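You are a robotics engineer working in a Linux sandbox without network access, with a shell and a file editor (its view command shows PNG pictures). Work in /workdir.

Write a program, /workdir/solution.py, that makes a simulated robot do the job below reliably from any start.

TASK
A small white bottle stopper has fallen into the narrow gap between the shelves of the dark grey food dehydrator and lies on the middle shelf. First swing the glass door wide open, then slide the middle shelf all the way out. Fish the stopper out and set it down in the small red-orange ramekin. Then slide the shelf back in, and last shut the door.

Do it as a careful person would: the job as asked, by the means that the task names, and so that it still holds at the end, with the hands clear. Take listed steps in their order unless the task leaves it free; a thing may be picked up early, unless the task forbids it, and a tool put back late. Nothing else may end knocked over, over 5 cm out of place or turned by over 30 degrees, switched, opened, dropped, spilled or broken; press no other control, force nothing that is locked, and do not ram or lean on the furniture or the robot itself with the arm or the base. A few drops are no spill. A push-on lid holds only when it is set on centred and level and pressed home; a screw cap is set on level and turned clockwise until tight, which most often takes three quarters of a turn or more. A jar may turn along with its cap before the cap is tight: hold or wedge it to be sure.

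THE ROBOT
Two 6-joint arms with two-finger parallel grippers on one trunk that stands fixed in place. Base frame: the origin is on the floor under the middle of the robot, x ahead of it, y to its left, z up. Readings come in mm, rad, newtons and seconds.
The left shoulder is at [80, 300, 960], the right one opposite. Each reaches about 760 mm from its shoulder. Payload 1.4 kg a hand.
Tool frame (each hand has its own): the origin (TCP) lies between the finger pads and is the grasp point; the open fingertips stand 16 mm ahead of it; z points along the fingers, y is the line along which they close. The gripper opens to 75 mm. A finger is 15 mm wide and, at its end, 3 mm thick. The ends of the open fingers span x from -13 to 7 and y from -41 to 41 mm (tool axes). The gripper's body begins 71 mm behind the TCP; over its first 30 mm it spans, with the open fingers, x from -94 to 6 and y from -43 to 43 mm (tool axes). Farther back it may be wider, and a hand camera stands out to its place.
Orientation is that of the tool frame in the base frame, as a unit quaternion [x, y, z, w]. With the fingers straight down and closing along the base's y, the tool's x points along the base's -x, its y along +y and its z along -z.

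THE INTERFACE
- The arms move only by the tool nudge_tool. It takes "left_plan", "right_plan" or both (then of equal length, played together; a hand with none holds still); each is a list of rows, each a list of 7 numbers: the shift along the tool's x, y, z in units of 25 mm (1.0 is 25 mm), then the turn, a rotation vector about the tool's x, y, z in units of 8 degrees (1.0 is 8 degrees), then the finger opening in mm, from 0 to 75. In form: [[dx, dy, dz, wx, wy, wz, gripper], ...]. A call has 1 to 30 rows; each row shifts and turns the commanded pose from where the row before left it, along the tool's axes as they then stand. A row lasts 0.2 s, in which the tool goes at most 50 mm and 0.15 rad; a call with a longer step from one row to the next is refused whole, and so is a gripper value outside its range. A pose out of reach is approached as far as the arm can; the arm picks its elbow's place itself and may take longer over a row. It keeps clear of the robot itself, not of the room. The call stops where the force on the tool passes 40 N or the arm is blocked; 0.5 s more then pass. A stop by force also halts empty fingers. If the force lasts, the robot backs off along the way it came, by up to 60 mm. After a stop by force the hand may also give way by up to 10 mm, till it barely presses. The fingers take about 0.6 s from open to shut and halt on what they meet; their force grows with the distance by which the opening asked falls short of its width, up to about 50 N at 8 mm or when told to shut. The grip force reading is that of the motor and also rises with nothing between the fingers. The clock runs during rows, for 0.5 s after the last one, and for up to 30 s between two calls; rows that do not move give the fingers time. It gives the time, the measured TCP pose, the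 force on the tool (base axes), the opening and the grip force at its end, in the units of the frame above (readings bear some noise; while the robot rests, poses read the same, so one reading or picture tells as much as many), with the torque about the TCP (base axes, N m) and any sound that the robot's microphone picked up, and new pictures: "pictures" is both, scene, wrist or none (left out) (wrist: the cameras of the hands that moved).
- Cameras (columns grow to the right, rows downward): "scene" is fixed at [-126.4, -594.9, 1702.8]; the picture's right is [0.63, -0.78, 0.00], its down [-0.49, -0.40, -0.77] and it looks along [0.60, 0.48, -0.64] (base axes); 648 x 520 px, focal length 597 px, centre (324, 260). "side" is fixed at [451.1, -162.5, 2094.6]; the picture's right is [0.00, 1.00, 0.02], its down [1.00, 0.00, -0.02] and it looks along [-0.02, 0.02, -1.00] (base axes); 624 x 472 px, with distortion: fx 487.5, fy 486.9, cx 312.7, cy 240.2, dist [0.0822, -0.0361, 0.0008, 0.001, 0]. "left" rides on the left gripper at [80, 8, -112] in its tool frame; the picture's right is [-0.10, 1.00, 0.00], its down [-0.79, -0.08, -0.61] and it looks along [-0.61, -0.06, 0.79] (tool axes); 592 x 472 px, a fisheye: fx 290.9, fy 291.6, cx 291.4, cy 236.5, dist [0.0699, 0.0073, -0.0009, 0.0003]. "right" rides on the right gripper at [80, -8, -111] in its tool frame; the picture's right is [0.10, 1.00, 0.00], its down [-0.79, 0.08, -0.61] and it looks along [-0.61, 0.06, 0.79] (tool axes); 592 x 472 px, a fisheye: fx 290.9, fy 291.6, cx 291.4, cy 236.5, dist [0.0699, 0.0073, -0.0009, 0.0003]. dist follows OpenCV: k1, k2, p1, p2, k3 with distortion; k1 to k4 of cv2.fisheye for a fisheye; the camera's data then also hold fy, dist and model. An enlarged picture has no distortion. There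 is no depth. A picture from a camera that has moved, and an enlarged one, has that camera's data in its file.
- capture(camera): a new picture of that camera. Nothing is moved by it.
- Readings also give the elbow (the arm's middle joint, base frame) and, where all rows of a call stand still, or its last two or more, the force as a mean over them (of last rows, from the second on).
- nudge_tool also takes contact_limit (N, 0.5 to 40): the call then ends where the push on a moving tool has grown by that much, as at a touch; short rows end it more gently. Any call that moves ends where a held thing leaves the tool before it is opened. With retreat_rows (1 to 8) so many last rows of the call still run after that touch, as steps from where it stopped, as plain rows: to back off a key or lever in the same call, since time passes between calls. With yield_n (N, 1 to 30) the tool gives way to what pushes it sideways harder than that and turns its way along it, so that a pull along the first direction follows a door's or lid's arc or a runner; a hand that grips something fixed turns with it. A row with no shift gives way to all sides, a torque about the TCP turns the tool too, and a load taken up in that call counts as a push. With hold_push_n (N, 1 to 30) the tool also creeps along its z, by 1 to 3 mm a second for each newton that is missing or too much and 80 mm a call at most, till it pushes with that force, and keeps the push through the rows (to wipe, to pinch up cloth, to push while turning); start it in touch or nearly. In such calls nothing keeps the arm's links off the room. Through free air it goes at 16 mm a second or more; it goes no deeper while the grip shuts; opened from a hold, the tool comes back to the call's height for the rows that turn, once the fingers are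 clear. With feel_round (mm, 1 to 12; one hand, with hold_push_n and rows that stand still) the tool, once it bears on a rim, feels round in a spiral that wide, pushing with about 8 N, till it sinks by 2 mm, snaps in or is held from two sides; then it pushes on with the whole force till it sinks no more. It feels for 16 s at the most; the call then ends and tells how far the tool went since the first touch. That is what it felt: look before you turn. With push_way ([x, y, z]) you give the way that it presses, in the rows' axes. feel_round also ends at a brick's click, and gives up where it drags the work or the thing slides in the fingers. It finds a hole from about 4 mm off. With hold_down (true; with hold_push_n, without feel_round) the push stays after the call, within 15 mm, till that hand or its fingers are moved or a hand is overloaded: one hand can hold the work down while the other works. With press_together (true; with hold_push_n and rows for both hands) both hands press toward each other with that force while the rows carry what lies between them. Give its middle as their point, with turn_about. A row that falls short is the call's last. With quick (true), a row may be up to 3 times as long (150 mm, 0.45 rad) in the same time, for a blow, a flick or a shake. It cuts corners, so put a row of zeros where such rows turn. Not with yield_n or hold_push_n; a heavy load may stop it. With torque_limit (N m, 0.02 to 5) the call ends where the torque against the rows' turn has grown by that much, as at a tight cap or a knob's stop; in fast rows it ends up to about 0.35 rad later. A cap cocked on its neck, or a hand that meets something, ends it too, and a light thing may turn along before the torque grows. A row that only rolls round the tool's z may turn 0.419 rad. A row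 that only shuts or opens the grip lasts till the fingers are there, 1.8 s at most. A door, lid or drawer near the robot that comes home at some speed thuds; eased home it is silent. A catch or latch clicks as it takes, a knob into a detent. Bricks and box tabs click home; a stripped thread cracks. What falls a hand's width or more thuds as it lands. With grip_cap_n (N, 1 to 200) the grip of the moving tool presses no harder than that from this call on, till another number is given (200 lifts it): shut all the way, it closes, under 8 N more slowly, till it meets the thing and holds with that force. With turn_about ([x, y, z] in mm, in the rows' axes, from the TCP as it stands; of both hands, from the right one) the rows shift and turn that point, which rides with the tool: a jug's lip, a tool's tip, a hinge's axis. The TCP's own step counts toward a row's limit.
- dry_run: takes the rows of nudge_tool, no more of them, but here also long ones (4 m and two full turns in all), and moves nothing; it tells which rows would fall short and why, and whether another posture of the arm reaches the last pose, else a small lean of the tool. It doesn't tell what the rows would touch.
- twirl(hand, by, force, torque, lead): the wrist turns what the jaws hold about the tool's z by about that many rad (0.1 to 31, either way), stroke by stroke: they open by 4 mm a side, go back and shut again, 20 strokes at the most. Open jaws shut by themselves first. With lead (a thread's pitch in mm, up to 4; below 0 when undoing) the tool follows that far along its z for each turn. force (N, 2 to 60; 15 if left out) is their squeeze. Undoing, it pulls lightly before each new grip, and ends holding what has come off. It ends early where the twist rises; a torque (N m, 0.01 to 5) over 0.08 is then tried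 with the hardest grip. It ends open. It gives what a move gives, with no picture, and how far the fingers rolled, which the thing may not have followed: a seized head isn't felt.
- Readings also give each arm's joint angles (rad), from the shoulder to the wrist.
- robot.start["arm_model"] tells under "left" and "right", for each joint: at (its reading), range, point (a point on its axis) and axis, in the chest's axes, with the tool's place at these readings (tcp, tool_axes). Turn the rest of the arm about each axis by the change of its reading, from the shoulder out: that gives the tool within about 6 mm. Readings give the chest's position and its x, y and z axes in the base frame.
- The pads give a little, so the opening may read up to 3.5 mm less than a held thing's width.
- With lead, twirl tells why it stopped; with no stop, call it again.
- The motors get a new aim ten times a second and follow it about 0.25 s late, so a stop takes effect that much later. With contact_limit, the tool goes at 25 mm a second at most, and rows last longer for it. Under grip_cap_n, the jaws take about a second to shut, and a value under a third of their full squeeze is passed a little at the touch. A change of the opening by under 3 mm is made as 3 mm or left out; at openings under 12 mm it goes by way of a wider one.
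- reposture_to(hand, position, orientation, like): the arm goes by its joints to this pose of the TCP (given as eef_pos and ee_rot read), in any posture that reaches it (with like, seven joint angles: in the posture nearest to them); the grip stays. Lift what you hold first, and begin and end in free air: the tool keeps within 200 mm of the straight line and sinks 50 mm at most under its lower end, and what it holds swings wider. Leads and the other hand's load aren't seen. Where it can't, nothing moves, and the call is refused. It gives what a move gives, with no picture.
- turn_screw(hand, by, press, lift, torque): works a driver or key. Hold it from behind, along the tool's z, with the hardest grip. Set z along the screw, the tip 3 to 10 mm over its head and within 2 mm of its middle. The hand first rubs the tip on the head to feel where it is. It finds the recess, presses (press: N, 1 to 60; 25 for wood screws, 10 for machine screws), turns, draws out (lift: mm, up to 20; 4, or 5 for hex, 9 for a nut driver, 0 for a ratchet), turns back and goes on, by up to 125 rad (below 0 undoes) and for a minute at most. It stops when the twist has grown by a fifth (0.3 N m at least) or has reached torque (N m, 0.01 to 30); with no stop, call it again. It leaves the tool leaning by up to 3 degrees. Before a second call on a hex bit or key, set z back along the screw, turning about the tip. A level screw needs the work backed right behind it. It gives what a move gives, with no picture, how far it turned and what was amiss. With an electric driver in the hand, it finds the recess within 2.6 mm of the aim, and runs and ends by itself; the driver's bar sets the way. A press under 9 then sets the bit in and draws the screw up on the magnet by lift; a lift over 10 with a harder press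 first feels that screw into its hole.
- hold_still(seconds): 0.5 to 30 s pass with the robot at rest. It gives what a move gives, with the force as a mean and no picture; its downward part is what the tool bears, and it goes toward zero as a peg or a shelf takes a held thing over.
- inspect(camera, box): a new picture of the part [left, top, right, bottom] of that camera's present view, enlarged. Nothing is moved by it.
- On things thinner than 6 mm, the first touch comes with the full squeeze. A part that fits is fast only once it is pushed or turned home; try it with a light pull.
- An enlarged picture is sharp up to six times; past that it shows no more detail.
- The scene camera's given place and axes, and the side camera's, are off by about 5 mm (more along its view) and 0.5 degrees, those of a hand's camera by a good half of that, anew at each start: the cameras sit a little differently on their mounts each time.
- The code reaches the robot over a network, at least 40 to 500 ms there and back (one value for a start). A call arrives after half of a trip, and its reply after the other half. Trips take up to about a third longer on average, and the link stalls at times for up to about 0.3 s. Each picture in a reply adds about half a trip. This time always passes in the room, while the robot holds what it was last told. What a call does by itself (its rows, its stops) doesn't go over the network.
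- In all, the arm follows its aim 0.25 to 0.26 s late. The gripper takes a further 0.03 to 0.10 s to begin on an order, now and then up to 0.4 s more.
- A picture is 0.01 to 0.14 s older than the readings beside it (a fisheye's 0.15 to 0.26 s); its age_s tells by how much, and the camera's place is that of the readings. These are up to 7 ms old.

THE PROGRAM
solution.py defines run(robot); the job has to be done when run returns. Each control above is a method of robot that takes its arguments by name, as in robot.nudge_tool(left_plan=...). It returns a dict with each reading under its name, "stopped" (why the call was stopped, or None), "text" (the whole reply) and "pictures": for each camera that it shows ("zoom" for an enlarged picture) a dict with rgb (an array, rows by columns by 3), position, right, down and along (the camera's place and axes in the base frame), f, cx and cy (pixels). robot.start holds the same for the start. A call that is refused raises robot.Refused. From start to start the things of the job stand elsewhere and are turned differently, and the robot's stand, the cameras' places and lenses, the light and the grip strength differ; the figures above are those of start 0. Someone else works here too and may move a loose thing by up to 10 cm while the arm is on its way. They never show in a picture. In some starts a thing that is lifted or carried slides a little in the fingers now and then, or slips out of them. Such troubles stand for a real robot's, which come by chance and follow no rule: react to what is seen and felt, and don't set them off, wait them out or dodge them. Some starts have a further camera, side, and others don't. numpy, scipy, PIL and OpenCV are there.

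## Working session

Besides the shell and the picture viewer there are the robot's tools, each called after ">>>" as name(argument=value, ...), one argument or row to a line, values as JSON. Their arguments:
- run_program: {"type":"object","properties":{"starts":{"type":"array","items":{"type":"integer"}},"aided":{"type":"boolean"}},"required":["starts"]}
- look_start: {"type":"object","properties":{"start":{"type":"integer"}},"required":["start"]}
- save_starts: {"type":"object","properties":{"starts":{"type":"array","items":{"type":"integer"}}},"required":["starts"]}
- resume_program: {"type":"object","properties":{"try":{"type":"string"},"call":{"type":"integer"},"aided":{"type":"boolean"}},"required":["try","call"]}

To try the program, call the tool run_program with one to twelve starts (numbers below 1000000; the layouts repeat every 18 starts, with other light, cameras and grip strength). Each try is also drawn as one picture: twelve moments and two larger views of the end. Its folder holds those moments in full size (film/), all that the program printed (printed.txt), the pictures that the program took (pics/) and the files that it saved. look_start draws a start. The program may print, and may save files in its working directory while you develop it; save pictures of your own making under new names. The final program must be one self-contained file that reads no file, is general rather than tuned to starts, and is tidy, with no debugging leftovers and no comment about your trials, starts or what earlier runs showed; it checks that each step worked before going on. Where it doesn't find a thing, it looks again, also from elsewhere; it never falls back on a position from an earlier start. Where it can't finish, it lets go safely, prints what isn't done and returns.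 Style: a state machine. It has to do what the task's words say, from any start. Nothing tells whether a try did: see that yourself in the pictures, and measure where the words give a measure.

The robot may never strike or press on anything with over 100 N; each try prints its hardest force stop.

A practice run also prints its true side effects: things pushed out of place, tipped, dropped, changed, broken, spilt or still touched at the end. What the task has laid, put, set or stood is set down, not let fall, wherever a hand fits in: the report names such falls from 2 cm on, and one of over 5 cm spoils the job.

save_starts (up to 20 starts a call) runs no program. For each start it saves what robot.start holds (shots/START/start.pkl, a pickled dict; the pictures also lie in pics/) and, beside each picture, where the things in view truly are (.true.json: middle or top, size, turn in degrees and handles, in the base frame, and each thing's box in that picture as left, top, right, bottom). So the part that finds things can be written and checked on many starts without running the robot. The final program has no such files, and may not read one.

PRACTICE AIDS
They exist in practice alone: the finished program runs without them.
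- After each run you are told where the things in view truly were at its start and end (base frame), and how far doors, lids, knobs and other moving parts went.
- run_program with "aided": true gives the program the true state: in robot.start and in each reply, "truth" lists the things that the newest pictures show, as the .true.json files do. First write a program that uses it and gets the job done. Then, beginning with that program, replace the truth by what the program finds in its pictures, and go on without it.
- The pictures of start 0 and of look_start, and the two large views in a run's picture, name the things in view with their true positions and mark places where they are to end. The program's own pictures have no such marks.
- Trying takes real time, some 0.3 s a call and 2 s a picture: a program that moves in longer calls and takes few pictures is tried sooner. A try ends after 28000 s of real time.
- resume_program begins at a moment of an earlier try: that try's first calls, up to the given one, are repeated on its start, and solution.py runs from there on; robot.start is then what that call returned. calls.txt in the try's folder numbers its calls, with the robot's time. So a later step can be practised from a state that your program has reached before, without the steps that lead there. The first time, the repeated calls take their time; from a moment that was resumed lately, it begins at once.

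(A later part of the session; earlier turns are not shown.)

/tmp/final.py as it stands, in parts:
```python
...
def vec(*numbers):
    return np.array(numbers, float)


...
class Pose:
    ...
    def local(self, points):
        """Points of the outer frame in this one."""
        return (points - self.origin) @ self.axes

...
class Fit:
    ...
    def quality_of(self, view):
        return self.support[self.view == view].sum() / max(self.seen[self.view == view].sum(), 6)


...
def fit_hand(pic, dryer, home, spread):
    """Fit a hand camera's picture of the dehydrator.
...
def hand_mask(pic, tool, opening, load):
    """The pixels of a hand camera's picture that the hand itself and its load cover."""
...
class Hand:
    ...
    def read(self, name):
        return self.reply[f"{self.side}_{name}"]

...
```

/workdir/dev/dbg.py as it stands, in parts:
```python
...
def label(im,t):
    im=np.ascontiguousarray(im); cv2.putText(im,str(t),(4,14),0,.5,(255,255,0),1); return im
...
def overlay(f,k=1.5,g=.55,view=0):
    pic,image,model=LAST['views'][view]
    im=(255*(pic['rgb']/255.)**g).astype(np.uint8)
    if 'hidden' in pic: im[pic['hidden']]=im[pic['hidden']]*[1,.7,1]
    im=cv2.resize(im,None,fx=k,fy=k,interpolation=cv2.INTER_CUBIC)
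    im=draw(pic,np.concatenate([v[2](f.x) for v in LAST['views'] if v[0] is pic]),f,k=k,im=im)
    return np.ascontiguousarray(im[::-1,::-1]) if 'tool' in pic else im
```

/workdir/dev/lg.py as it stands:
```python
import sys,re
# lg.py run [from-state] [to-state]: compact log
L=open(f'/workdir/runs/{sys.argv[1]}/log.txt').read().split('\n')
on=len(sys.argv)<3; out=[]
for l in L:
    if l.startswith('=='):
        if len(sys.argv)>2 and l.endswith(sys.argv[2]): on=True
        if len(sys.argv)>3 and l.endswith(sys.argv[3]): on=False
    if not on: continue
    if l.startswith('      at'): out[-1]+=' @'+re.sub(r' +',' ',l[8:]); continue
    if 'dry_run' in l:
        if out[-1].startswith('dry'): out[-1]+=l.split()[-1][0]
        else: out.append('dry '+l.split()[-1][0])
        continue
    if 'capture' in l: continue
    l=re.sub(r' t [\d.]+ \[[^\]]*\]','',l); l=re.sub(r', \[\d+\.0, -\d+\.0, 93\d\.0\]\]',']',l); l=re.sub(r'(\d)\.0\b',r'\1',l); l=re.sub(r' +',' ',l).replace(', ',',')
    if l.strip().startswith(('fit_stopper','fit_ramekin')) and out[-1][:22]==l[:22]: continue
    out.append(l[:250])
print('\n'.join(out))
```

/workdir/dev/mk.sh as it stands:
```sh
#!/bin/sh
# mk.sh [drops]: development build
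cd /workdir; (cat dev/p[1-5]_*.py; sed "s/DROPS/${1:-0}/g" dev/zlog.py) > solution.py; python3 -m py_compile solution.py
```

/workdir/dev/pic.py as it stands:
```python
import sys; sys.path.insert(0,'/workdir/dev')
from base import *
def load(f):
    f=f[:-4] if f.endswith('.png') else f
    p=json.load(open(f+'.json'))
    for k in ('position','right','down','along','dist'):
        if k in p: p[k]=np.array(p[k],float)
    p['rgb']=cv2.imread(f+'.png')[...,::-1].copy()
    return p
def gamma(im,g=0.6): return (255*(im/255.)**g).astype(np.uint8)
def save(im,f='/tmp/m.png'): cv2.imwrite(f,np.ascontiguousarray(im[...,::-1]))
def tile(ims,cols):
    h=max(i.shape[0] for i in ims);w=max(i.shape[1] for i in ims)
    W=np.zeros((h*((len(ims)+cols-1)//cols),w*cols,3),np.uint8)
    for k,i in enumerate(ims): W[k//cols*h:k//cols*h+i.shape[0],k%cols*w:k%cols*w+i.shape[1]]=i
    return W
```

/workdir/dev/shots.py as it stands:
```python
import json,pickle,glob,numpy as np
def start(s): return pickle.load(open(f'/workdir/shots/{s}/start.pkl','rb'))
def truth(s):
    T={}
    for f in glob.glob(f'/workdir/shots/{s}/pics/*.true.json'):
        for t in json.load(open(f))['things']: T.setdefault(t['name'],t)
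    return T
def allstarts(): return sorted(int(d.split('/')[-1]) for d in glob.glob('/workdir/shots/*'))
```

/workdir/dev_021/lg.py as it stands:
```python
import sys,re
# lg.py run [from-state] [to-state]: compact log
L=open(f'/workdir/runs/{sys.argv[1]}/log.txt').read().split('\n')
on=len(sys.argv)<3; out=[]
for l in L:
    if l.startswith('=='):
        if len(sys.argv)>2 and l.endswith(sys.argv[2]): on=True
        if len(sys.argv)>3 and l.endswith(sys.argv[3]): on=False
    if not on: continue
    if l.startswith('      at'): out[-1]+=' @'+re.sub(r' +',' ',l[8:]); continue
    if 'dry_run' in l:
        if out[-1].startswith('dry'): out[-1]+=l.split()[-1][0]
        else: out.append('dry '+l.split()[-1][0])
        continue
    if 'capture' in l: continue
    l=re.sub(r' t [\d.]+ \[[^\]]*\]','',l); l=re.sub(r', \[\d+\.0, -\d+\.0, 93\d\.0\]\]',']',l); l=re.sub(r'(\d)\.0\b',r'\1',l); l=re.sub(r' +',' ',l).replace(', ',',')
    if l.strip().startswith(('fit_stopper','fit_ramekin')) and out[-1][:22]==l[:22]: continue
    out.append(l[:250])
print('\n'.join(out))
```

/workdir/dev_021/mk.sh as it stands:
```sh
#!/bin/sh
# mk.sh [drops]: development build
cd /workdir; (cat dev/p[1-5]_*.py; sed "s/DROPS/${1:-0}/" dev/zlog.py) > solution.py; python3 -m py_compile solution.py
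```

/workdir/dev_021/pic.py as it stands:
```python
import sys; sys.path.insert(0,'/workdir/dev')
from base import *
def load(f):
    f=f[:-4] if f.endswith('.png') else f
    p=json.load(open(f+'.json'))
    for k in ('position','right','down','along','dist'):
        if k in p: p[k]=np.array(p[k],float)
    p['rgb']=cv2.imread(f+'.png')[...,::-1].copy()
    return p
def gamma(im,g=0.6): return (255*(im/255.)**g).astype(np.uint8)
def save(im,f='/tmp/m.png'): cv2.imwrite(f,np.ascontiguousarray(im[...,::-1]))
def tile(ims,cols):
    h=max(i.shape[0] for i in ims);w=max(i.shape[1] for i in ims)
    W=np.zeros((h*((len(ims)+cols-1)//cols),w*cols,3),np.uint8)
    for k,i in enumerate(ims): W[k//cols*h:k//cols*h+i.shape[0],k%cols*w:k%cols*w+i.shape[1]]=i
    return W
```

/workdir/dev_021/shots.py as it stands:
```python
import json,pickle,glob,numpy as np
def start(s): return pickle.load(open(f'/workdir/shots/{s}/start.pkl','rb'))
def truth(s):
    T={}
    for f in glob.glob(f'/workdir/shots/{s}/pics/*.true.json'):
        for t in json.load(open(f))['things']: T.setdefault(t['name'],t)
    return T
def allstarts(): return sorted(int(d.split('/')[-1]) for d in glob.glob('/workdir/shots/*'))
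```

View /tmp/m.png

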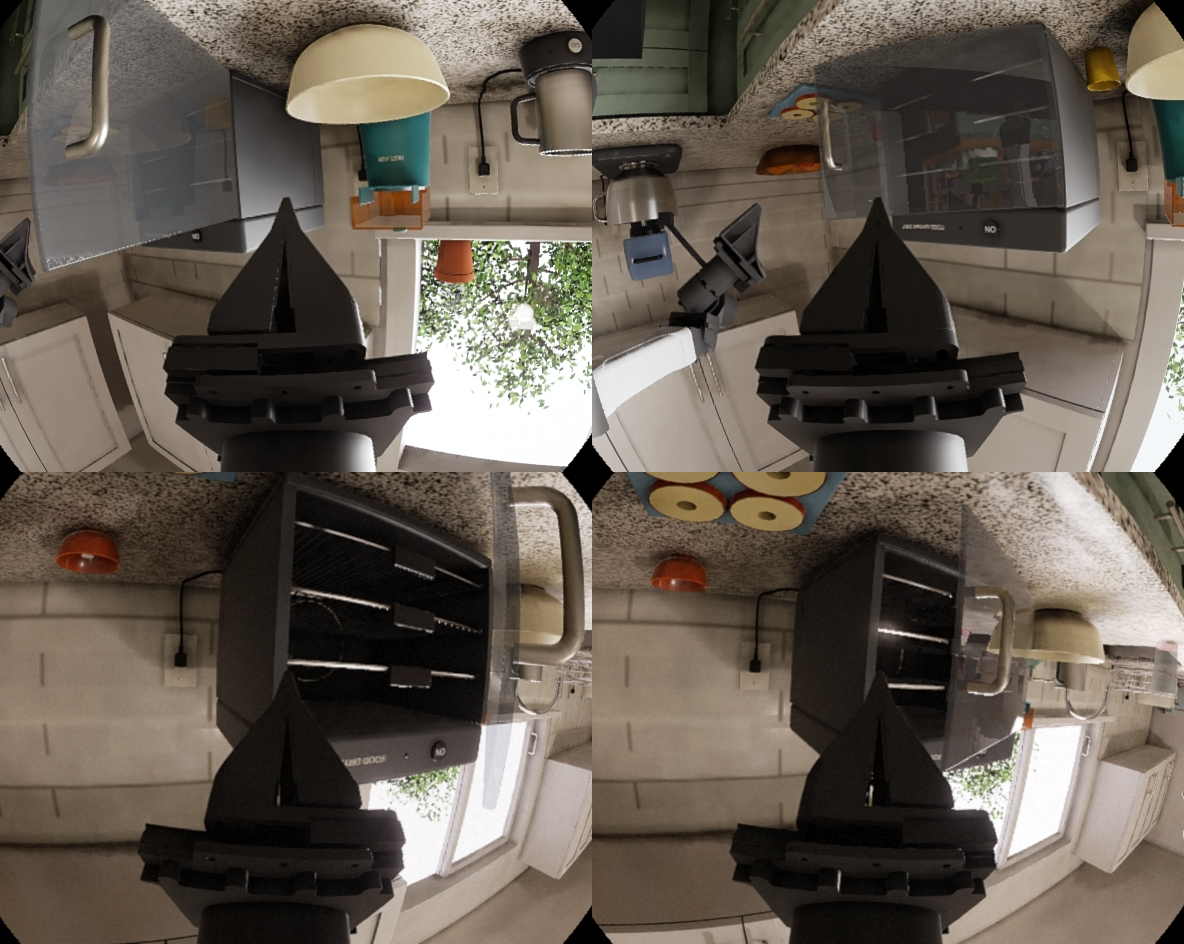

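```bash
cd /workdir; sh dev/mk.sh 0; cat dev/p2_dryer.py
```

```text
# ------------------------------------------------------------------ the dehydrator
# Its frame has the origin on the counter under the door's hinge, x into the cabinet, y to
# the left and z up. Sizes are in mm.

COUNTER_HEIGHT = 914.0                            # the standard one, as a first guess
WALLS = vec((6.5, -298, 8), (306, 1.6, 230))      # boxes are given by two opposite corners
HEAD = vec((7.5, -297, 230), (306, 1, 286))
MOUTH = vec((6.5, -285.6, 22), (6.5, -10, 230))
GLASS = vec((-2.5, -295, 13.5), (3, 0, 228))
TAB = vec((9, -176.5, 108), (13, -119.5, 128))    # the middle shelf's pull tab
RAIL = vec((16.5, -276, 109.8), (16.5, -20, 113.6))  # the face of that shelf's front rail
BAR = vec(-31, -268, 120)                         # the middle of the door's handle
SHELF_PITCH = 60.0
SHELF_TRAVEL = 180.0
DOOR_TRAVEL = 110.0                               # degrees


def swung(points, angle):
    """Where points of the shut door lie when it stands open by `angle` degrees."""
    return points @ yawed(angle)


def cabinet_edges(eye):
    head, walls = box_edges(*HEAD, 6, eye, dark=0), box_edges(*WALLS, 1, eye)
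    pieces = [head[head[:, :2, 2].max(1) > HEAD[0, 2] + 7],
              walls[walls[:, :2, 2].min(1) < WALLS[1, 2] - 3]]
    if eye[0] < -abs(eye[2] - HEAD[0, 2]) / 2:
        (x, right, floor), (_, left, roof) = MOUTH
        pieces += [edge([x, y, floor + 5], [x, y, roof - 5], [0, out, 0])
                   for y, out in ((left, 1), (right, -1))]
    return np.concatenate(pieces)


def shelf_edges(eye, level=0):
    """The tab and the front rail of the lower (-1), middle (0) or upper (1) shelf."""
    tab, ((x, right, low), (_, left, high)) = np.array([TAB, RAIL]) + level * SHELF_PITCH * UP
    spans = (right, tab[0, 1] - 6), (left, tab[1, 1] + 6)
    return np.concatenate([box_edges(*tab, 1, eye, dark=0),
                           *(edge([x, a, z], [x, b, z], inward * UP)
                             for a, b in spans for z, inward in ((low, 1), (high, -1)))])


def door_edges(eye, angle):
    """The outline of the glass and of its bar, as points of the shut door."""
    eye = swung(eye, -angle)
    pieces = rod_edges(BAR - 30 * UP, BAR + 30 * UP, 5, eye, bright=int(angle < 20))
    if angle > 5:
        glass = box_edges(*GLASS, 0.5, eye)
        pieces.append(glass[glass[:, :2, 1].min(1) < -10])
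    return np.concatenate(pieces)


def fixed_edges(eye):
    """The edges that show from `eye` and belong neither to the door nor to the middle shelf."""
    pieces = [cabinet_edges(eye)]
    if eye[0] < 0 and eye[2] < 1.5 * HEAD[1, 2]:
        pieces += [shelf_edges(eye, level) for level in (-1, 1)]
    return np.concatenate(pieces)


def dryer_guesses(pics):
    """Places ahead of the robot where a box of the cabinet's size would be dark and plain."""
    grid = np.array(list(itertools.product(range(380, 840, 20), range(-260, 400, 20))), float)
    box = np.stack(np.meshgrid(*np.linspace(WALLS[0], HEAD[1], 7).T), -1).reshape(-1, 3)
    skin = box[((box == WALLS[0]) | (box == HEAD[1])).any(1)]
    origins = np.c_[grid, np.full(len(grid), COUNTER_HEIGHT)]
    merit = np.zeros(len(grid))
    for pic in pics:
        light = np.log(brightness(pic))
        smooth = cv2.GaussianBlur(light, (0, 0), 2)
        grain = cv2.GaussianBlur(abs(light - smooth), (0, 0), 3)
        red, _, blue = np.log(cv2.GaussianBlur(pic["rgb"], (0, 0), 2).astype(np.float32) + 20).T
        tint = abs(red - blue - np.percentile(red - blue, 15)).T
        plain = np.exp(-(grain / 0.1) ** 2 - (tint / 0.15) ** 2) * (smooth < np.percentile(smooth, 80))
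        values = sample(plain.astype(np.float32), project(pic, origins[:, None] + skin))
        merit += np.nan_to_num(values, nan=0.4).mean(1)
    guesses = []
    for origin in origins[np.argsort(-merit)]:
        if all(np.linalg.norm(origin - other) > 55 for other in guesses):
            guesses.append(origin)
        if len(guesses) == 8:
            return guesses


def fit_dryer(pics, guess, spread):
    """The dehydrator's x, y, z and yaw near a guess, from pictures of the fixed cameras."""
    images = [brightness(pic) for pic in pics]

    def frame(x):
        return Pose(x[:3], yawed(x[3]))

    def views(x):
        for k, (pic, image) in enumerate(zip(pics, images)):
            eye = frame(x).local(pic["position"])
            pieces = np.concatenate([fixed_edges(eye), door_edges(eye, 0)])
            yield pic, image, lambda x, p=pieces, k=k: frame(x).place(p) + x[4 + 3 * k:7 + 3 * k]

    mounts = np.zeros(3 * len(pics))
    return align(views, [*guess, *mounts], [*spread, *mounts + 7], searches=(1, 0.5, 0.2, 0.05))


def find_dryer(pics):
    """The dehydrator's frame from pictures of the fixed cameras, or None."""
    fits = [fit_dryer(pics, [*origin, 0], (35, 35, 8, 5)) for origin in dryer_guesses(pics)]
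    x, y, _, yaw = max(fits, key=lambda fit: fit.support.sum()).x[:4]
    fit = fit_dryer(pics, (x, y, COUNTER_HEIGHT, yaw), (15, 15, 5, 2))
    return Pose(fit.x[:3], yawed(fit.x[3])) if fit.quality > 0.35 else None


def fit_hand(pic, dryer, home, spread):
    """Fit a hand camera's picture of the dehydrator.

    The parameters are the hand's shift (3) and turn (3) from where it is thought to be, the
    door's angle and how far the middle shelf is out.
    """
    image, tcp = brightness(pic), pic["tool"].origin

    def seen(pieces, x):
        return (dryer.place(pieces) - tcp - x[:3]) @ turn(x[3:6]) + tcp

    def views(x):
        eye = dryer.local(tcp + x[:3] + turn(x[3:6]) @ (pic["position"] - tcp))
        fixed, door, shelf = fixed_edges(eye), door_edges(eye, x[6]), shelf_edges(eye + [x[7], 0, 0])
        return [(pic, image, lambda x: seen(fixed, x)),
                (pic, image, lambda x: seen(swung(door, x[6]), x)),
                (pic, image, lambda x: seen(shelf - [x[7], 0, 0], x))]

    return align(views, home, spread, searches=(1, 0.5, 0.2, 0.05))


def sight_dryer(pic):
    """The dehydrator's frame as a hand's camera shows it somewhere ahead of the robot, or None."""
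    guesses = [Pose(vec(x, y, COUNTER_HEIGHT), np.eye(3))
               for x in range(470, 800, 60) for y in range(-100, 300, 60)]
    guess, fit = max(((guess, fit_hand(pic, guess, np.zeros(8), (22, 22, 15, 3, 3, 4, 0.1, 0.1)))
                      for guess in guesses), key=lambda found: found[1].quality)
    tcp = pic["tool"].origin
    x, y, _ = (guess.origin - tcp - fit.x[:3]) @ turn(fit.x[3:6]) + tcp
    return Pose(vec(x, y, COUNTER_HEIGHT), yawed(-fit.x[5])) if fit.quality_of(0) > 0.42 else None


def corrected(pic, shift, twist):
    """A hand camera's picture once its hand is known to be shifted and turned by so much."""
    tool, spin = pic["tool"], turn(twist)
    return dict(pic, position=tool.origin + shift + spin @ (pic["position"] - tool.origin),
                tool=Pose(tool.origin + shift, spin @ tool.axes),
                **{axis: spin @ pic[axis] for axis in ("right", "down", "along")})
```

>>> run_program(
  starts=[180017],
  aided=true,
)

```text
start 180017: the program ran to its end; ended at 253 s after 134 calls; force stops 0; side effects: none; picture: runs/026_start180017/film.png
truly, at the start (base frame, mm): dehydrator door middle [536.0, -174.0, 1034.0], turned to 0.0 degrees (shut 0.0, open 110.0); middle drying tray middle [661.0, -170.0, 1024.0], slid to 0.0 (shut 0.0, open 180.0); bottle stopper middle [597.0, -170.0, 1038.0], turned 90.0 degrees; ramekin middle [743.0, -518.0, 935.0], turned -117.0 degrees; apple ring middle [456.0, -404.0, 928.0], turned -90.0 degrees; smoothie glass middle [430.0, 480.0, 979.0], turned 90.0 degrees; apple ring middle [456.0, -476.0, 928.0], turned -90.0 degrees; blue fruit board middle [492.0, -440.0, 919.0], turned -90.0 degrees; apple ring middle [528.0, -404.0, 928.0], turned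 -90.0 degrees; apple ring middle [528.0, -476.0, 928.0], turned -90.0 degrees; bowl cabinet drawer middle [558.0, -371.0, 769.0], slid to 0.0 (shut 0.0, open 400.0); linen chest top drawer middle [557.0, 146.0, 768.0], slid to 0.0 (shut 0.0, open 400.0); popcorn bowl middle [592.0, 160.0, 960.0], turned -90.0 degrees; milk frother base middle [692.0, 440.0, 939.0], turned -90.0 degrees; frother jug middle [692.0, 419.0, 1014.0], turned 90.0 degrees; bottom drying tray middle [661.0, -170.0, 964.0], slid to 0.0 (shut 0.0, open 180.0)
truly, at the end (base frame, mm): dehydrator door middle [536.0, -174.0, 1034.0], turned to -0.0 degrees (shut 0.0, open 110.0); middle drying tray middle [661.0, -170.0, 1024.0], slid to 0.0 (shut 0.0, open 180.0); bottle stopper middle [743.0, -520.0, 933.0], turned 62.0 degrees; ramekin middle [743.0, -518.0, 935.0], turned -118.0 degrees; apple ring middle [456.0, -404.0, 928.0], turned -90.0 degrees; apple ring middle [456.0, -476.0, 928.0], turned -90.0 degrees; blue fruit board middle [492.0, -440.0, 919.0], turned -90.0 degrees; apple ring middle [528.0, -404.0, 928.0], turned -90.0 degrees; apple ring middle [528.0, -476.0, 928.0], turned -90.0 degrees; smoothie glass middle [430.0, 480.0, 979.0], turned 90.0 degrees; dehydrator power key middle [539.0, -120.0, 1171.0], slid to -0.0 (shut 0.0, open 3.0); top drying tray middle [661.0, -170.0, 1084.0], slid to 0.0 (shut 0.0, open 180.0); bottom drying tray middle [661.0, -170.0, 964.0], slid to 0.0 (shut 0.0, open 180.0); bowl cabinet drawer middle [558.0, -371.0, 769.0], slid to 0.0 (shut 0.0, open 400.0); food dehydrator middle [692.0, -170.0, 1056.0], turned -90.0 degrees; frother jug middle [692.0, 419.0, 1014.0], turned 90.0 degrees
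truly, parts that move: dehydrator door turns from 0 (shut) to 110 (open) degrees: 0 at the start, 0 to 108.4 on the way, -0 at the end; middle drying tray slides from 0 (shut) to 180 (open) mm: 0 at the start, 0 to 180 on the way, 0 at the end; bowl cabinet drawer slides from 0 (shut) to 400 (open) mm: 0 at the start, 0 to 0 on the way, 0 at the end; linen chest top drawer slides from 0 (shut) to 400 (open) mm: 0 at the start, 0 to 0 on the way, 0 at the end; bottom drying tray slides from 0 (shut) to 180 (open) mm: 0 at the start, 0 to 0 on the way, 0 at the end; dehydrator power key slides from 0 (shut) to 3 (open) mm: -0 at the start, -0 to -0 on the way, -0 at the end; top drying tray slides from 0 (shut) to 180 (open) mm: 0 at the start, 0 to 0 on the way, 0 at the end; frother start key slides from 0 (shut) to 3 (open) mm: -0 at the start, -0 to -0 on the way, -0 at the end
The job is done.
```

```bash
cd /workdir; python3 dev/lg.py 026_start180017 SWING_DOOR; cat runs/025_start180017/pics/157_right.json; echo; ls runs/026_start180017/pics | tail -8; cat dev/dbg.py
```

```text
== State.SWING_DOOR
116 r 8 F [-1.4,4.7,-5.1] g 39.7 0 [108.4,0,[743,-520,933],0]  @ [ 333.5 -438.8 1114.9] lag [ 1. -0.8 6. ] 
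117 l 13 F [-1.8,0.9,-0.4] g 0 41.3 [108.4,0,[743,-520,933],0]  @ [ 338.8 187.6 1125.1] lag [ 0.5 -4.2 -4.3] 
 fit_hand [ -2.4 6.9 2.4 -0.7 -0.4 1.9 109.2 2.3] q 0.49 [0.5,0.38,0.56] 0.4s
 fit_hand [-2. 7.3 2.2 -0.7 -0.4 1.9 -3.5 2.3] q 0.51 [0.5,0.27,0.56] 0.2s
 fit_hand [-1.9 7.4 2.3 -0.7 -0.4 1.9 9.6 2.3] q 0.44 [0.51,0.16,0.56] 0.2s
 fit_hand [-1.9 7.3 2.2 -0.7 -0.5 1.9 17. 2.3] q 0.42 [0.5,0.09,0.56] 0.2s
 fit_hand [-1.9 7.2 2.3 -0.8 -0.4 1.9 30.5 2.3] q 0.42 [0.51,0.08,0.56] 0.2s
 fit_hand [-2. 7.4 2.2 -0.7 -0.5 1.9 40.6 2.3] q 0.43 [0.51,0.09,0.56] 0.2s
 fit_hand [-2.2 7.2 2.3 -0.7 -0.4 1.9 49.1 2.3] q 0.44 [0.5,0.15,0.56] 0.2s
 fit_hand [-2.1 7.4 2.2 -0.7 -0.5 1.9 54.9 2.3] q 0.44 [0.5,0.16,0.56] 0.2s
 fit_hand [-1.9 7.3 2.3 -0.7 -0.4 1.9 65.3 2.3] q 0.44 [0.5,0.08,0.56] 0.2s
 fit_hand [-2. 7.3 2.2 -0.7 -0.4 1.9 89.5 2.3] q 0.46 [0.5,0.16,0.56] 0.2s
 fit_hand [-1.7 7.5 2.3 -0.7 -0.4 1.8 89.6 2.3] q 0.46 [0.51,0.16,0.56] 0.2s
 fit_hand [ -1.8 6.9 2. -0.8 -0.4 1.9 102.1 2.3] q 0.45 [0.5,0.16,0.56] 0.2s
 fit_hand [ -2.3 6.8 2.4 -0.7 -0.4 1.9 109.2 2.3] q 0.49 [0.5,0.38,0.56] 0.2s
120 l 5 F [-2.8,1.3,-5] g 0 40.9 [108.4,0,[743,-520,933],0]  @ [ 304. 104.4 1115.3] lag [ 1.7 -3. 3. ] 
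121 l 30 F [-6.3,11.2,-5.5] g 0 41.3 [32,0,[743,-520,933],0] 
122 l 2 F [-3.8,6.9,-3.4] g 0 41.4 [30.8,0,[743,-520,933],0]  @ [ 394.1 -218.7 1120.4] lag [ 3.9 -0.4 -4.1] 
123 l 14 F [-0.1,-2.7,1.9] g 0 41.4 [30.7,0,[743,-520,933],0]  @ [ 277.8 -29.5 1132.2] lag [-0.2 3.2 -1.4] 
 fit_hand [-2.6 -7.6 0.3 0.2 0.4 -0.2 30.1 2.3] q 0.58 [0.62,0.44,0.59] 0.3s
 fit_hand [-2.6 -7.6 -0.1 0.2 0.3 -0.2 2. 2.3] q 0.61 [0.62,0.29,0.59] 0.2s
 fit_hand [-2.5 -7.7 -0.2 0.3 0.3 -0.2 10.3 2.3] q 0.54 [0.62,0.23,0.58] 0.2s
 fit_hand [-2.5 -7.7 -0.1 0.3 0.3 -0.2 24.3 2.3] q 0.57 [0.62,0.35,0.58] 0.2s
 fit_hand [-2.6 -7.7 0.3 0.2 0.4 -0.2 30.1 2.3] q 0.59 [0.62,0.44,0.59] 0.2s
 fit_hand [-2.6 -7.7 0.3 0.3 0.3 -0.2 33.1 2.3] q 0.57 [0.62,0.36,0.59] 0.2s
 fit_hand [-2.5 -7.7 1.3 0.2 0.5 -0.2 46.1 2.3] q 0.54 [0.62,0.22,0.57] 0.2s
 fit_hand [-2.9 -7.8 -0.4 0.2 0.2 -0.2 60.3 2.3] q 0.55 [0.62,0.17,0.59] 0.2s
 fit_hand [-2.7 -7.6 0. 0.2 0.3 -0.2 66.6 2.3] q 0.56 [0.62,0.2,0.59] 0.2s
 fit_hand [-2.5 -7.7 -0.2 0.2 0.3 -0.2 77.9 2.3] q 0.56 [0.62,0.16,0.59] 0.2s
 fit_hand [-2.6 -7.4 -0.1 0.2 0.3 -0.2 88.7 2.3] q 0.58 [0.62,0.22,0.59] 0.2s
 fit_hand [-2.6 -7.5 0.5 0.3 0.4 -0.2 97. 2.3] q 0.58 [0.62,0.22,0.59] 0.2s
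 fit_hand [ -2.6 -7.8 0. 0.3 0.3 -0.2 113.1 2.3] q 0.59 [0.62,0.27,0.59] 0.2s
126 l 15 F [0.5,-4.4,-4] g 0 41.7 [30.7,0,[743,-520,933],0]  @ [ 279.4 399.3 1160.6] lag [ 0.7 0.8 -0.6] 
== State.SHUT_DOOR
127 r 6 F [1.1,-2.1,5.1] g 0 45.4 [30.7,0,[743,-520,933],0]  @ [ 313.3 -261. 1109. ] lag [ 0.1 -0.2 1.9] 
 fit_hand [ 2.8 -2.8 -1.3 0.8 -0.4 1.2 29.7 2.3] q 0.56 [0.54,0.58,0.6] 0.4s
130 r 2 F [-0.4,-0.8,1.8] g 0 45.2 [30.7,0,[743,-520,933],0]  @ [ 363.3 -234.3 1117. ] lag [ 0.9 -0.6 -0.2] 
131 r 14 F [-5.8,-0.5,-5] g 0 45.6 [-0,0,[743,-520,933],0] ['heard: click'] @ [ 498. -281.3 1106.9] lag [ 3.6 -1.2 8.2] 
132 r 6 F [-3,3.6,-4.8] g 0 45.3 [-0,0,[743,-520,933],0]  @ [ 383.2 -349.7 1079.1] lag [1.4 0.1 1.7] 
 fit_hand [ 0.5 -0.9 5. 1.2 0.5 -0.1 -2.2 2.3] q 0.59 [0.59,0.42,0.62] 0.2s
 fit_hand [ 0.5 -1. 5. 1.2 0.5 -0.1 -2.2 2.3] q 0.59 [0.59,0.42,0.63] 0.2s
 fit_hand [ 0.7 -1.2 4.8 1.2 0.5 -0.1 9.4 2.3] q 0.55 [0.59,0.34,0.64] 0.2s
 fit_hand [ 0.1 -1.1 5.3 1.1 0.5 -0.1 18.6 2.3] q 0.53 [0.59,0.26,0.61] 0.2s
 fit_hand [ 0.6 -1. 5.1 1.2 0.5 -0.1 29.3 2.3] q 0.51 [0.59,0.2,0.62] 0.2s
 fit_hand [ 0.7 -1.1 5. 1.2 0.5 -0.1 37.1 2.3] q 0.51 [0.58,0.22,0.61] 0.2s
 fit_hand [ 0.5 -1. 4.8 1.1 0.4 -0.1 48.4 2.3] q 0.48 [0.59,0.08,0.63] 0.2s
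 fit_hand [ 0.5 -1. 5.1 1.2 0.5 -0.1 60. 2.3] q 0.52 [0.58,0.09,0.62] 0.2s
 fit_hand [ 0.6 -1. 5. 1.2 0.5 -0.1 71.3 2.3] q 0.54 [0.59,0.21,0.61] 0.2s
 fit_hand [ 0.6 -1. 5.1 1.2 0.5 -0.1 80.5 2.3] q 0.55 [0.58,0.21,0.62] 0.2s
 fit_hand [ 0.6 -1. 5. 1.2 0.5 -0.1 91.5 2.3] q 0.55 [0.58,0.24,0.64] 0.2s
 fit_hand [ 0.6 -1. 5. 1.2 0.5 -0.1 103.7 2.3] q 0.54 [0.58,0.15,0.62] 0.2s
 fit_hand [ 0.5 -1. 5. 1.2 0.5 -0.1 106. 2.3] q 0.54 [0.58,0.17,0.62] 0.2s

{"position": [333.7, -397.4, 1092.2], "right": [-0.3878, 0.9166, -0.0974], "down": [-0.185, 0.0261, 0.9824], "along": [0.903, 0.3989, 0.1595], "f": 290.9, "cx": 291.4, "cy": 236.5, "fy": 291.6, "dist": [0.0699, 0.0073, -0.0009, 0.0003], "model": "fisheye", "age_s": 0.238}
148_left.json
148_left.png
156_left.json
156_left.png
161_right.json
161_right.png
166_right.json
166_right.png
import sys,glob,json,pickle,time; sys.path.insert(0,'/workdir/dev')
exec(''.join(open(f).read() for f in sorted(glob.glob('/workdir/dev/p[0-9]_*.py'))))
from pic import load,gamma,save,tile
from shots import start,truth,allstarts
np.set_printoptions(precision=1,suppress=True,linewidth=200)
def draw(pic, segs, f=None, g=0.7, k=1, off=0, im=None):
    if im is None:
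        im = (255 * (pic['rgb'] / 255.) ** g).astype(np.uint8)
        if k != 1: im = cv2.resize(im, None, fx=k, fy=k, interpolation=cv2.INTER_CUBIC)
    uv = (project(pic, segs[:,:2]) + .5) * k - .5
    for i, (a, b) in enumerate(uv):
        if not np.isfinite([a, b]).all() or abs(np.array([a, b])).max() > 5000: continue
        col = (0, 255, 255) if f is None else ((0, 255, 0) if f.support[i+off] > .35 else (255, 0, 0) if f.seen[i+off] else (0, 0, 255))
        a, b = a + (b - a) * .25, a + (b - a) * .75
        cv2.line(im, tuple(np.rint(a * 16).astype(int)), tuple(np.rint(b * 16).astype(int)), col, 1, cv2.LINE_AA, 4)
    return im
def label(im,t):
    im=np.ascontiguousarray(im); cv2.putText(im,str(t),(4,14),0,.5,(255,255,0),1); return im
def unplain(v):
    if isinstance(v,tuple) and len(v)==3 and isinstance(v[0],str) and v[0]=='Pose': return Pose(v[1],v[2])
    if isinstance(v,dict): return {q:unplain(w) for q,w in v.items()}
    if isinstance(v,list): return [unplain(w) for w in v]
    return v
def loadcall(f):
    a,k,T=pickle.load(open(f,'rb')); return unplain(a),unplain(k),T
LAST={}
_ao=align_once
def align_once(views,*a):
    LAST['views']=list(views); return _ao(LAST['views'],*a)
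def overlay(f,k=1.5,g=.55,view=0):
    pic,image,model=LAST['views'][view]
    im=(255*(pic['rgb']/255.)**g).astype(np.uint8)
    if 'hidden' in pic: im[pic['hidden']]=im[pic['hidden']]*[1,.7,1]
    im=cv2.resize(im,None,fx=k,fy=k,interpolation=cv2.INTER_CUBIC)
    im=draw(pic,np.concatenate([v[2](f.x) for v in LAST['views'] if v[0] is pic]),f,k=k,im=im)
    return np.ascontiguousarray(im[::-1,::-1]) if 'tool' in pic else im
```

```bash
cd /workdir; cat dev/p1_vision.py; tail -30 dev/zlog.py
```

```text
"""Fetch a bottle stopper from the middle shelf of a food dehydrator and set it in a ramekin.

The job is a state machine (see State and Job at the end). The things are found by fitting
models of their edges to pictures. Because the motors' readings are off by some degrees, a hand
fits its own camera's picture before each grasp or push and corrects itself by it.
"""
import itertools
from collections import Counter
from contextlib import suppress
from dataclasses import dataclass
from enum import Enum

import cv2
import numpy as np
from scipy.ndimage import gaussian_filter1d
from scipy.spatial.transform import Rotation

UP = np.array([0.0, 0.0, 1.0])

# ------------------------------------------------------------------ geometry


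def vec(*numbers):
    return np.array(numbers, float)


def unit(v):
    return v / np.linalg.norm(v)


def turn(degrees):
    """The rotation matrix of a rotation vector in degrees."""
    return Rotation.from_rotvec(degrees, degrees=True).as_matrix()


def yawed(degrees):
    return turn(UP * degrees)


def tool_axes(heading, pitch, roll=0.0):
    """The tool pointing `heading` degrees left of ahead and `pitch` degrees below level."""
    return yawed(heading) @ turn(vec(0, 90 + pitch, 0)) @ yawed(roll)


@dataclass
class Pose:
    origin: np.ndarray
    axes: np.ndarray

    def place(self, points):
        """Points of this frame in the outer one."""
        return points @ self.axes.T + self.origin

    def local(self, points):
        """Points of the outer frame in this one."""
        return (points - self.origin) @ self.axes

    def shifted(self, shift):
        return Pose(self.origin + shift, self.axes)

    def backed(self, distance):
        """The tool drawn back along its fingers."""
        return self.shifted(-distance * self.axes[:, 2])

    def __matmul__(self, inner):
        return Pose(self.place(inner.origin), self.axes @ inner.axes)


# ------------------------------------------------------------------ cameras


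def project(pic, points):
    """The pixels at which a picture shows points of the base frame."""
    d = np.asarray(points, float) - pic["position"]
    x, y, z = d @ pic["right"], d @ pic["down"], d @ pic["along"]
    if pic.get("model") == "fisheye":
        r = np.maximum(np.hypot(x, y), 1e-9)
        angle = np.arctan2(r, z)
        scale = angle * np.polyval([*pic["dist"][::-1], 1], np.minimum(angle, 1.6) ** 2) / r
        u, v = x * scale, y * scale
    else:
        u, v = x / np.maximum(z, 1), y / np.maximum(z, 1)
        if pic.get("model"):
            k1, k2, p1, p2, k3 = pic["dist"]
            r2 = np.minimum(u * u + v * v, 1.5)
            scale = 1 + r2 * (k1 + r2 * (k2 + r2 * k3))
            u, v = (u * scale + 2 * p1 * u * v + p2 * (r2 + 2 * u * u),
                    v * scale + 2 * p2 * u * v + p1 * (r2 + 2 * v * v))
    return np.stack([pic["f"] * u + pic["cx"], pic.get("fy", pic["f"]) * v + pic["cy"]], -1)


def sample(image, pixels):
    """An image's values at an array of pixels; NaN outside of it."""
    flat = np.clip(pixels.reshape(len(pixels), -1, 2), -9, 9999).astype(np.float32)
    values = cv2.remap(image, flat[..., 0], flat[..., 1], cv2.INTER_LINEAR,
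                       borderMode=cv2.BORDER_CONSTANT, borderValue=np.nan)
    return values.reshape(pixels.shape[:-1])


def brightness(pic):
    return np.where(pic.get("hidden", False), np.nan, pic["rgb"].mean(2) + 8).astype(np.float32)


# ------------------------------------------------------------------ fitting edge models
# An edge model is an array of short pieces. Each piece has three points: its two ends and
# a point on its brighter side, which is the first end again where either side may be.


def edge(a, b, bright=(0, 0, 0), piece=25.0):
    a, b = np.array(a, float), np.array(b, float)
    points = np.linspace(a, b, max(1, round(np.linalg.norm(b - a) / piece)) + 1)
    return np.stack([points[:-1], points[1:], points[:-1] + bright], 1)


def rod_edges(a, b, radius, eye, bright=1):
    """The two flanks of a round rod as seen from `eye`."""
    side = unit(np.cross(b - a, a - eye))
    return [edge(a + s * radius, b + s * radius, -s * bright) for s in (side, -side)]


def box_edges(low, high, radius, eye, dark=1):
    """The outline of a box with rounded edges as seen from `eye`."""
    inner = np.array([low, high], float) + [[radius], [-radius]]
    pieces = []
    for axis in range(3):
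        others = [k for k in range(3) if k != axis]
        for ends in itertools.product((0, 1), repeat=2):
            a, b = inner.copy()
            a[others] = b[others] = inner[ends, others]
            side = unit(np.cross(b - a, a - eye))
            for s in (side, -side):
                if (s[others] * (2 * np.array(ends) - 1) >= 0).all():
                    pieces.append(edge(a + s * radius, b + s * radius, s * dark))
    return np.concatenate(pieces)


@dataclass
class Fit:
    x: np.ndarray        # the fitted parameters
    support: np.ndarray  # for each piece, from 0 to 1: how clearly an edge lies under it
    seen: np.ndarray     # for each piece: whether it is in view
    view: np.ndarray     # for each piece: the number of the view that it belongs to

    @property
    def quality(self):
        return self.support.sum() / max(self.seen.sum(), 8)

    def quality_of(self, view):
        return self.support[self.view == view].sum() / max(self.seen[self.view == view].sum(), 6)


def edges_across(image, ends, normal, polarity, offsets):
    """For each piece, where along its normal an image has edges, and how clear they are."""
    step = offsets[1] - offsets[0]
    along = ends[:, None, 0] + (ends[:, 1] - ends[:, 0])[:, None] * np.linspace(.05, .95, 10)[:, None]
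    strips = sample(image, along[:, :, None] + normal[:, None, None] * offsets[:, None])
    slope = gaussian_filter1d(strips, 1 / step, axis=2, order=1, truncate=2.5) * 2.5 / step
    mean = slope.mean(1)
    seen = np.isfinite(mean) & (np.linalg.norm(ends[:, 1] - ends[:, 0], axis=1) > 2.5)[:, None]
    mean = np.where(seen, np.where(polarity[:, None] == 0, abs(mean), mean * polarity[:, None]), 0)
    peak = np.zeros_like(seen)
    peak[:, 1:-1] = ((mean[:, 1:-1] > np.maximum(mean[:, :-2], 0)) & (mean[:, 1:-1] >= mean[:, 2:])
                     & seen[:, :-2] & seen[:, 2:])
    unrest = (slope ** 2).mean(1) + (0.03 * strips.mean(1)) ** 2
    clarity = np.where(peak, mean ** 2 / unrest, 0)
    best = np.argsort(-clarity, 1)[:, :max(4, int(offsets[-1] / 3))]
    return offsets[best], np.take_along_axis(clarity, best, 1), seen


def align_once(views, x, home, spread, search):
    """One round of `align`: the model is taken as linear around x and searched by `search`."""
    strips, slopes = [], []
    for pic, image, model in views:
        pixels = project(pic, model(x))
        run = pixels[:, 1] - pixels[:, 0]
        normal = np.c_[run[:, 1], -run[:, 0]] / (np.linalg.norm(run, axis=1)[:, None] + 1e-9)
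        polarity = np.sign(np.round(((pixels[:, 2] - pixels[:, 0]) * normal).sum(1), 4))
        strips.append((image, pixels[:, :2], normal, polarity))
        moved = [(project(pic, model(x + d / 100)) - pixels)[:, :2].mean(1) for d in np.diag(spread)]
        slopes.append(100 * (np.array(moved) * normal).sum(2).T)
    jacobian = np.concatenate(slopes)
    reach = np.clip(2.5 * search * np.percentile(np.linalg.norm(jacobian, axis=1), 80), 6, 90)
    offsets = np.arange(-reach - 3, reach + 3, 0.25)
    place, clarity, seen = map(np.concatenate, zip(*[edges_across(*s, offsets) for s in strips]))
    piece, home = np.arange(len(jacobian)), (home - x) / spread

    def cells(guesses):
        index = np.rint((guesses @ jacobian.T - offsets[0]) * 4)
        return np.clip(index, 0, len(offsets) - 1).astype(int)

    def best_first(guesses):
        merit = pull[piece, cells(guesses)].sum(1) - 0.25 * ((guesses - home) ** 2).sum(1)
        return guesses[np.argsort(-merit)]

    guesses = np.random.default_rng(0).normal(size=(1000 * len(x), len(x))) * 1.2 * search
    guesses[0] = 0
    for keep, width in zip((300, 300, 150, 80, 40), np.geomspace(max(reach / 10, 1.5), 1, 5)):
        pulls = clarity[:, None] * np.exp(-0.5 * ((offsets[:, None] - place[:, None]) / width) ** 2)
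        pull, nearest = pulls.max(2), np.take_along_axis(place, pulls.argmax(2), 1)
        guesses = best_first(guesses)[:keep]
        for _ in range(3):
            cell = cells(guesses)
            weight = pull[piece, cell] / width ** 2
            stiffness = (weight[:, None] * jacobian.T) @ jacobian + 0.5 * np.eye(len(x))
            load = (weight * nearest[piece, cell]) @ jacobian + 0.5 * home
            guesses = np.linalg.solve(stiffness, load[..., None])[..., 0]
    best = best_first(guesses)[0]
    return Fit(x + best * spread, pull[piece, cells(best)], seen[piece, cells(best)],
               np.repeat(np.arange(len(slopes)), [len(slope) for slope in slopes]))


def align(make_views, home, spread, searches=(1, 0.3, 0.05)):
    """Find the parameters, within about `spread` of `home`, at which models lie on edges.

    make_views(x) lists (picture, image, model) with the edges that show at about x;
    model(x) gives their pieces in the base frame.
    """
    home, spread = np.array(home, float), np.array(spread, float)
    x = home
    for search in searches:
        fit = align_once(make_views(x), x, home, spread, search)
        x = fit.x
    return fit


_stage = [0]
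def _travel2(self, *poses, **k):
    if _DROP[0] and self.load is not None:
        h = int(abs(self.robot.start['right_eef_pos'][1] * 10 + self.robot.start['left_eef_pos'][0] * 10)) % 6
        if _stage[0] == h // 2:
            _DROP[0] = 0; part = (0.15, 0.85)[h % 2]
            a, b = self.pose, poses[-1]
            self.move(Pose(a.origin + part * (b.origin - a.origin), a.axes @ turn(part * twist_between(a, b))))
            _log('DROP', h); _grip(self, 24); _grip(self, 0); raise Setback('practice drop')
        _stage[0] += 1
    return _travel(self, *poses, **k)
Hand.travel = _travel2
def _state(name):
    f = getattr(Job, name.lower())
    def g(self): _log('== State.' + name); return f(self)
    setattr(Job, name.lower(), g)
for _s in list(State)[:-1]: _state(_s.name)
if DROPS == 2:
    _DROP[0] = 0
    find_dryer = lambda pics: None
    _vr = Job.view_ramekin; _moved = [0]
    def _vr2(self, near, *v):
        _moved[0] += 1
        k = int(abs(self.robot.start['right_eef_pos'][1] * 10))
        if _moved[0] == 1 + k % 2:
            a = np.radians(k * 67); near = near + vec(np.cos(a) * 90, -abs(np.sin(a)) * 90, 0); self.ramekin = near; _log('MOVED', _moved, near)
        return _vr(self, near, *v)
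    Job.view_ramekin = _vr2
_run = run
def run(robot): _run(_Robot(robot))
```

```bash
cd /workdir; cat > /tmp/f1.py <<'EOF'
exec(open('/workdir/dev/dbg.py').read())
from PIL import Image
def rawpic(run,name,opening=0):
    j=json.load(open(f'/workdir/runs/{run}/pics/{name}.json'))
    pic={k:(np.array(v) if isinstance(v,list) else v) for k,v in j.items()}
    pic['rgb']=np.array(Image.open(f'/workdir/runs/{run}/pics/{name}.png').convert('RGB'))
    s=1 if 'left' in name else -1
    C=np.array([[-0.10*s,1,0],[-0.79,-0.08*s,-0.61],[-0.61,-0.06*s,0.79]])
    B=np.array([pic['right'],pic['down'],pic['along']])
    R=Rotation.from_matrix(B.T@C).as_matrix()
    tool=Pose(pic['position']-R@vec(80,8*s,-111.5),R)
    pic['tool']=tool; pic['hidden']=hand_mask(pic,tool,opening,None)
    return pic
if __name__=='__main__':
  dryer=Pose(vec(536,-26.5,914),np.eye(3))
  ims=[]
  for run,names in (('025_start180017',['145_left','152_left','157_right','181_right']),('026_start180017',['156_left','161_right'])):
    for n in names:
        pic=rawpic(run,n)
        out=[]
        for d in range(0,111,10):
            f=fit_hand(pic,dryer,np.r_[np.zeros(6),d,0],np.r_[12,12,12,3,3,4,4.4,.1])
            out.append((f.quality_of(1),d,f))
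        print(run,n,'tcp',dryer.local(pic['tool'].origin),[(round(f.x[6]),round(float(q),2)) for q,d,f in out])
        q,d,f=max(out,key=lambda t:t[0])
        f=fit_hand(pic,dryer,f.x,np.r_[3,3,3,1,1,1,1,.1]); print('   ',f.x,[round(float(f.quality_of(i)),2) for i in range(3)])
        ims.append(label(overlay(f,k=1),n))
  save(tile(ims,3))
EOF
python3 /tmp/f1.py
```

```text
025_start180017 145_left tcp [-199.1  210.4  209.7] [(-4, 0.24), (9, 0.19), (9, 0.19), (48, 0.19), (48, 0.18), (49, 0.21), (48, 0.2), (67, 0.09), (82, 0.11), (92, 0.19), (109, 0.43), (109, 0.42)]
    [ -0.6   0.2   7.5  -0.7  -0.5   2.  109.    0. ] [0.51, 0.43, 0.54]
025_start180017 152_left tcp [-254.2   -9.   214.9] [(-1, 0.56), (15, 0.33), (30, 0.42), (30, 0.42), (30, 0.43), (39, 0.28), (63, 0.16), (67, 0.17), (80, 0.2), (89, 0.19), (93, 0.19), (113, 0.29)]
    [-2.  -8.2  6.4 -0.4 -0.2  1.9 -0.7  0. ] [0.63, 0.56, 0.65]
025_start180017 157_right tcp [ -77.4 -316.1  195.7] [(0, 0.08), (9, 0.25), (23, 0.26), (30, 0.73), (46, 0.07), (54, 0.08), (61, 0.09), (72, 0.13), (79, 0.15), (89, 0.18), (103, 0.22), (111, 0.21)]
    [-1.3 -0.9 -4.4  2.2  2.3 -0.3 30.2  0. ] [0.69, 0.72, 0.7]
025_start180017 181_right tcp [-155.7 -327.   169.9] [(-6, 0.23), (4, 0.09), (19, 0.36), (28, 0.3), (39, 0.12), (52, 0.16), (55, 0.17), (78, 0.33), (78, 0.34), (93, 0.22), (99, 0.26), (109, 0.22)]
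    [ 16.2 -39.6  -2.4   2.3   2.1   4.7  19.3   0. ] [0.45, 0.35, 0.57]
026_start180017 156_left tcp [-256.7   -9.6  214.9] [(2, 0.29), (30, 0.44), (30, 0.45), (30, 0.45), (30, 0.45), (33, 0.37), (46, 0.26), (67, 0.2), (80, 0.22), (89, 0.24), (97, 0.19), (113, 0.23)]
    [-1.8 -6.9  7.4 -0.5 -0.1  1.8 30.  -0. ] [0.62, 0.46, 0.63]
026_start180017 161_right tcp [-222.8 -235.2  200.7] [(-3, 0.05), (13, 0.33), (13, 0.33), (30, 0.57), (30, 0.57), (51, 0.26), (57, 0.25), (66, 0.16), (79, 0.21), (91, 0.11), (109, 0.23), (110, 0.23)]
    [ 1.2 -7.  -6.   1.2  2.2  1.  29.7 -0. ] [0.55, 0.57, 0.62]
```

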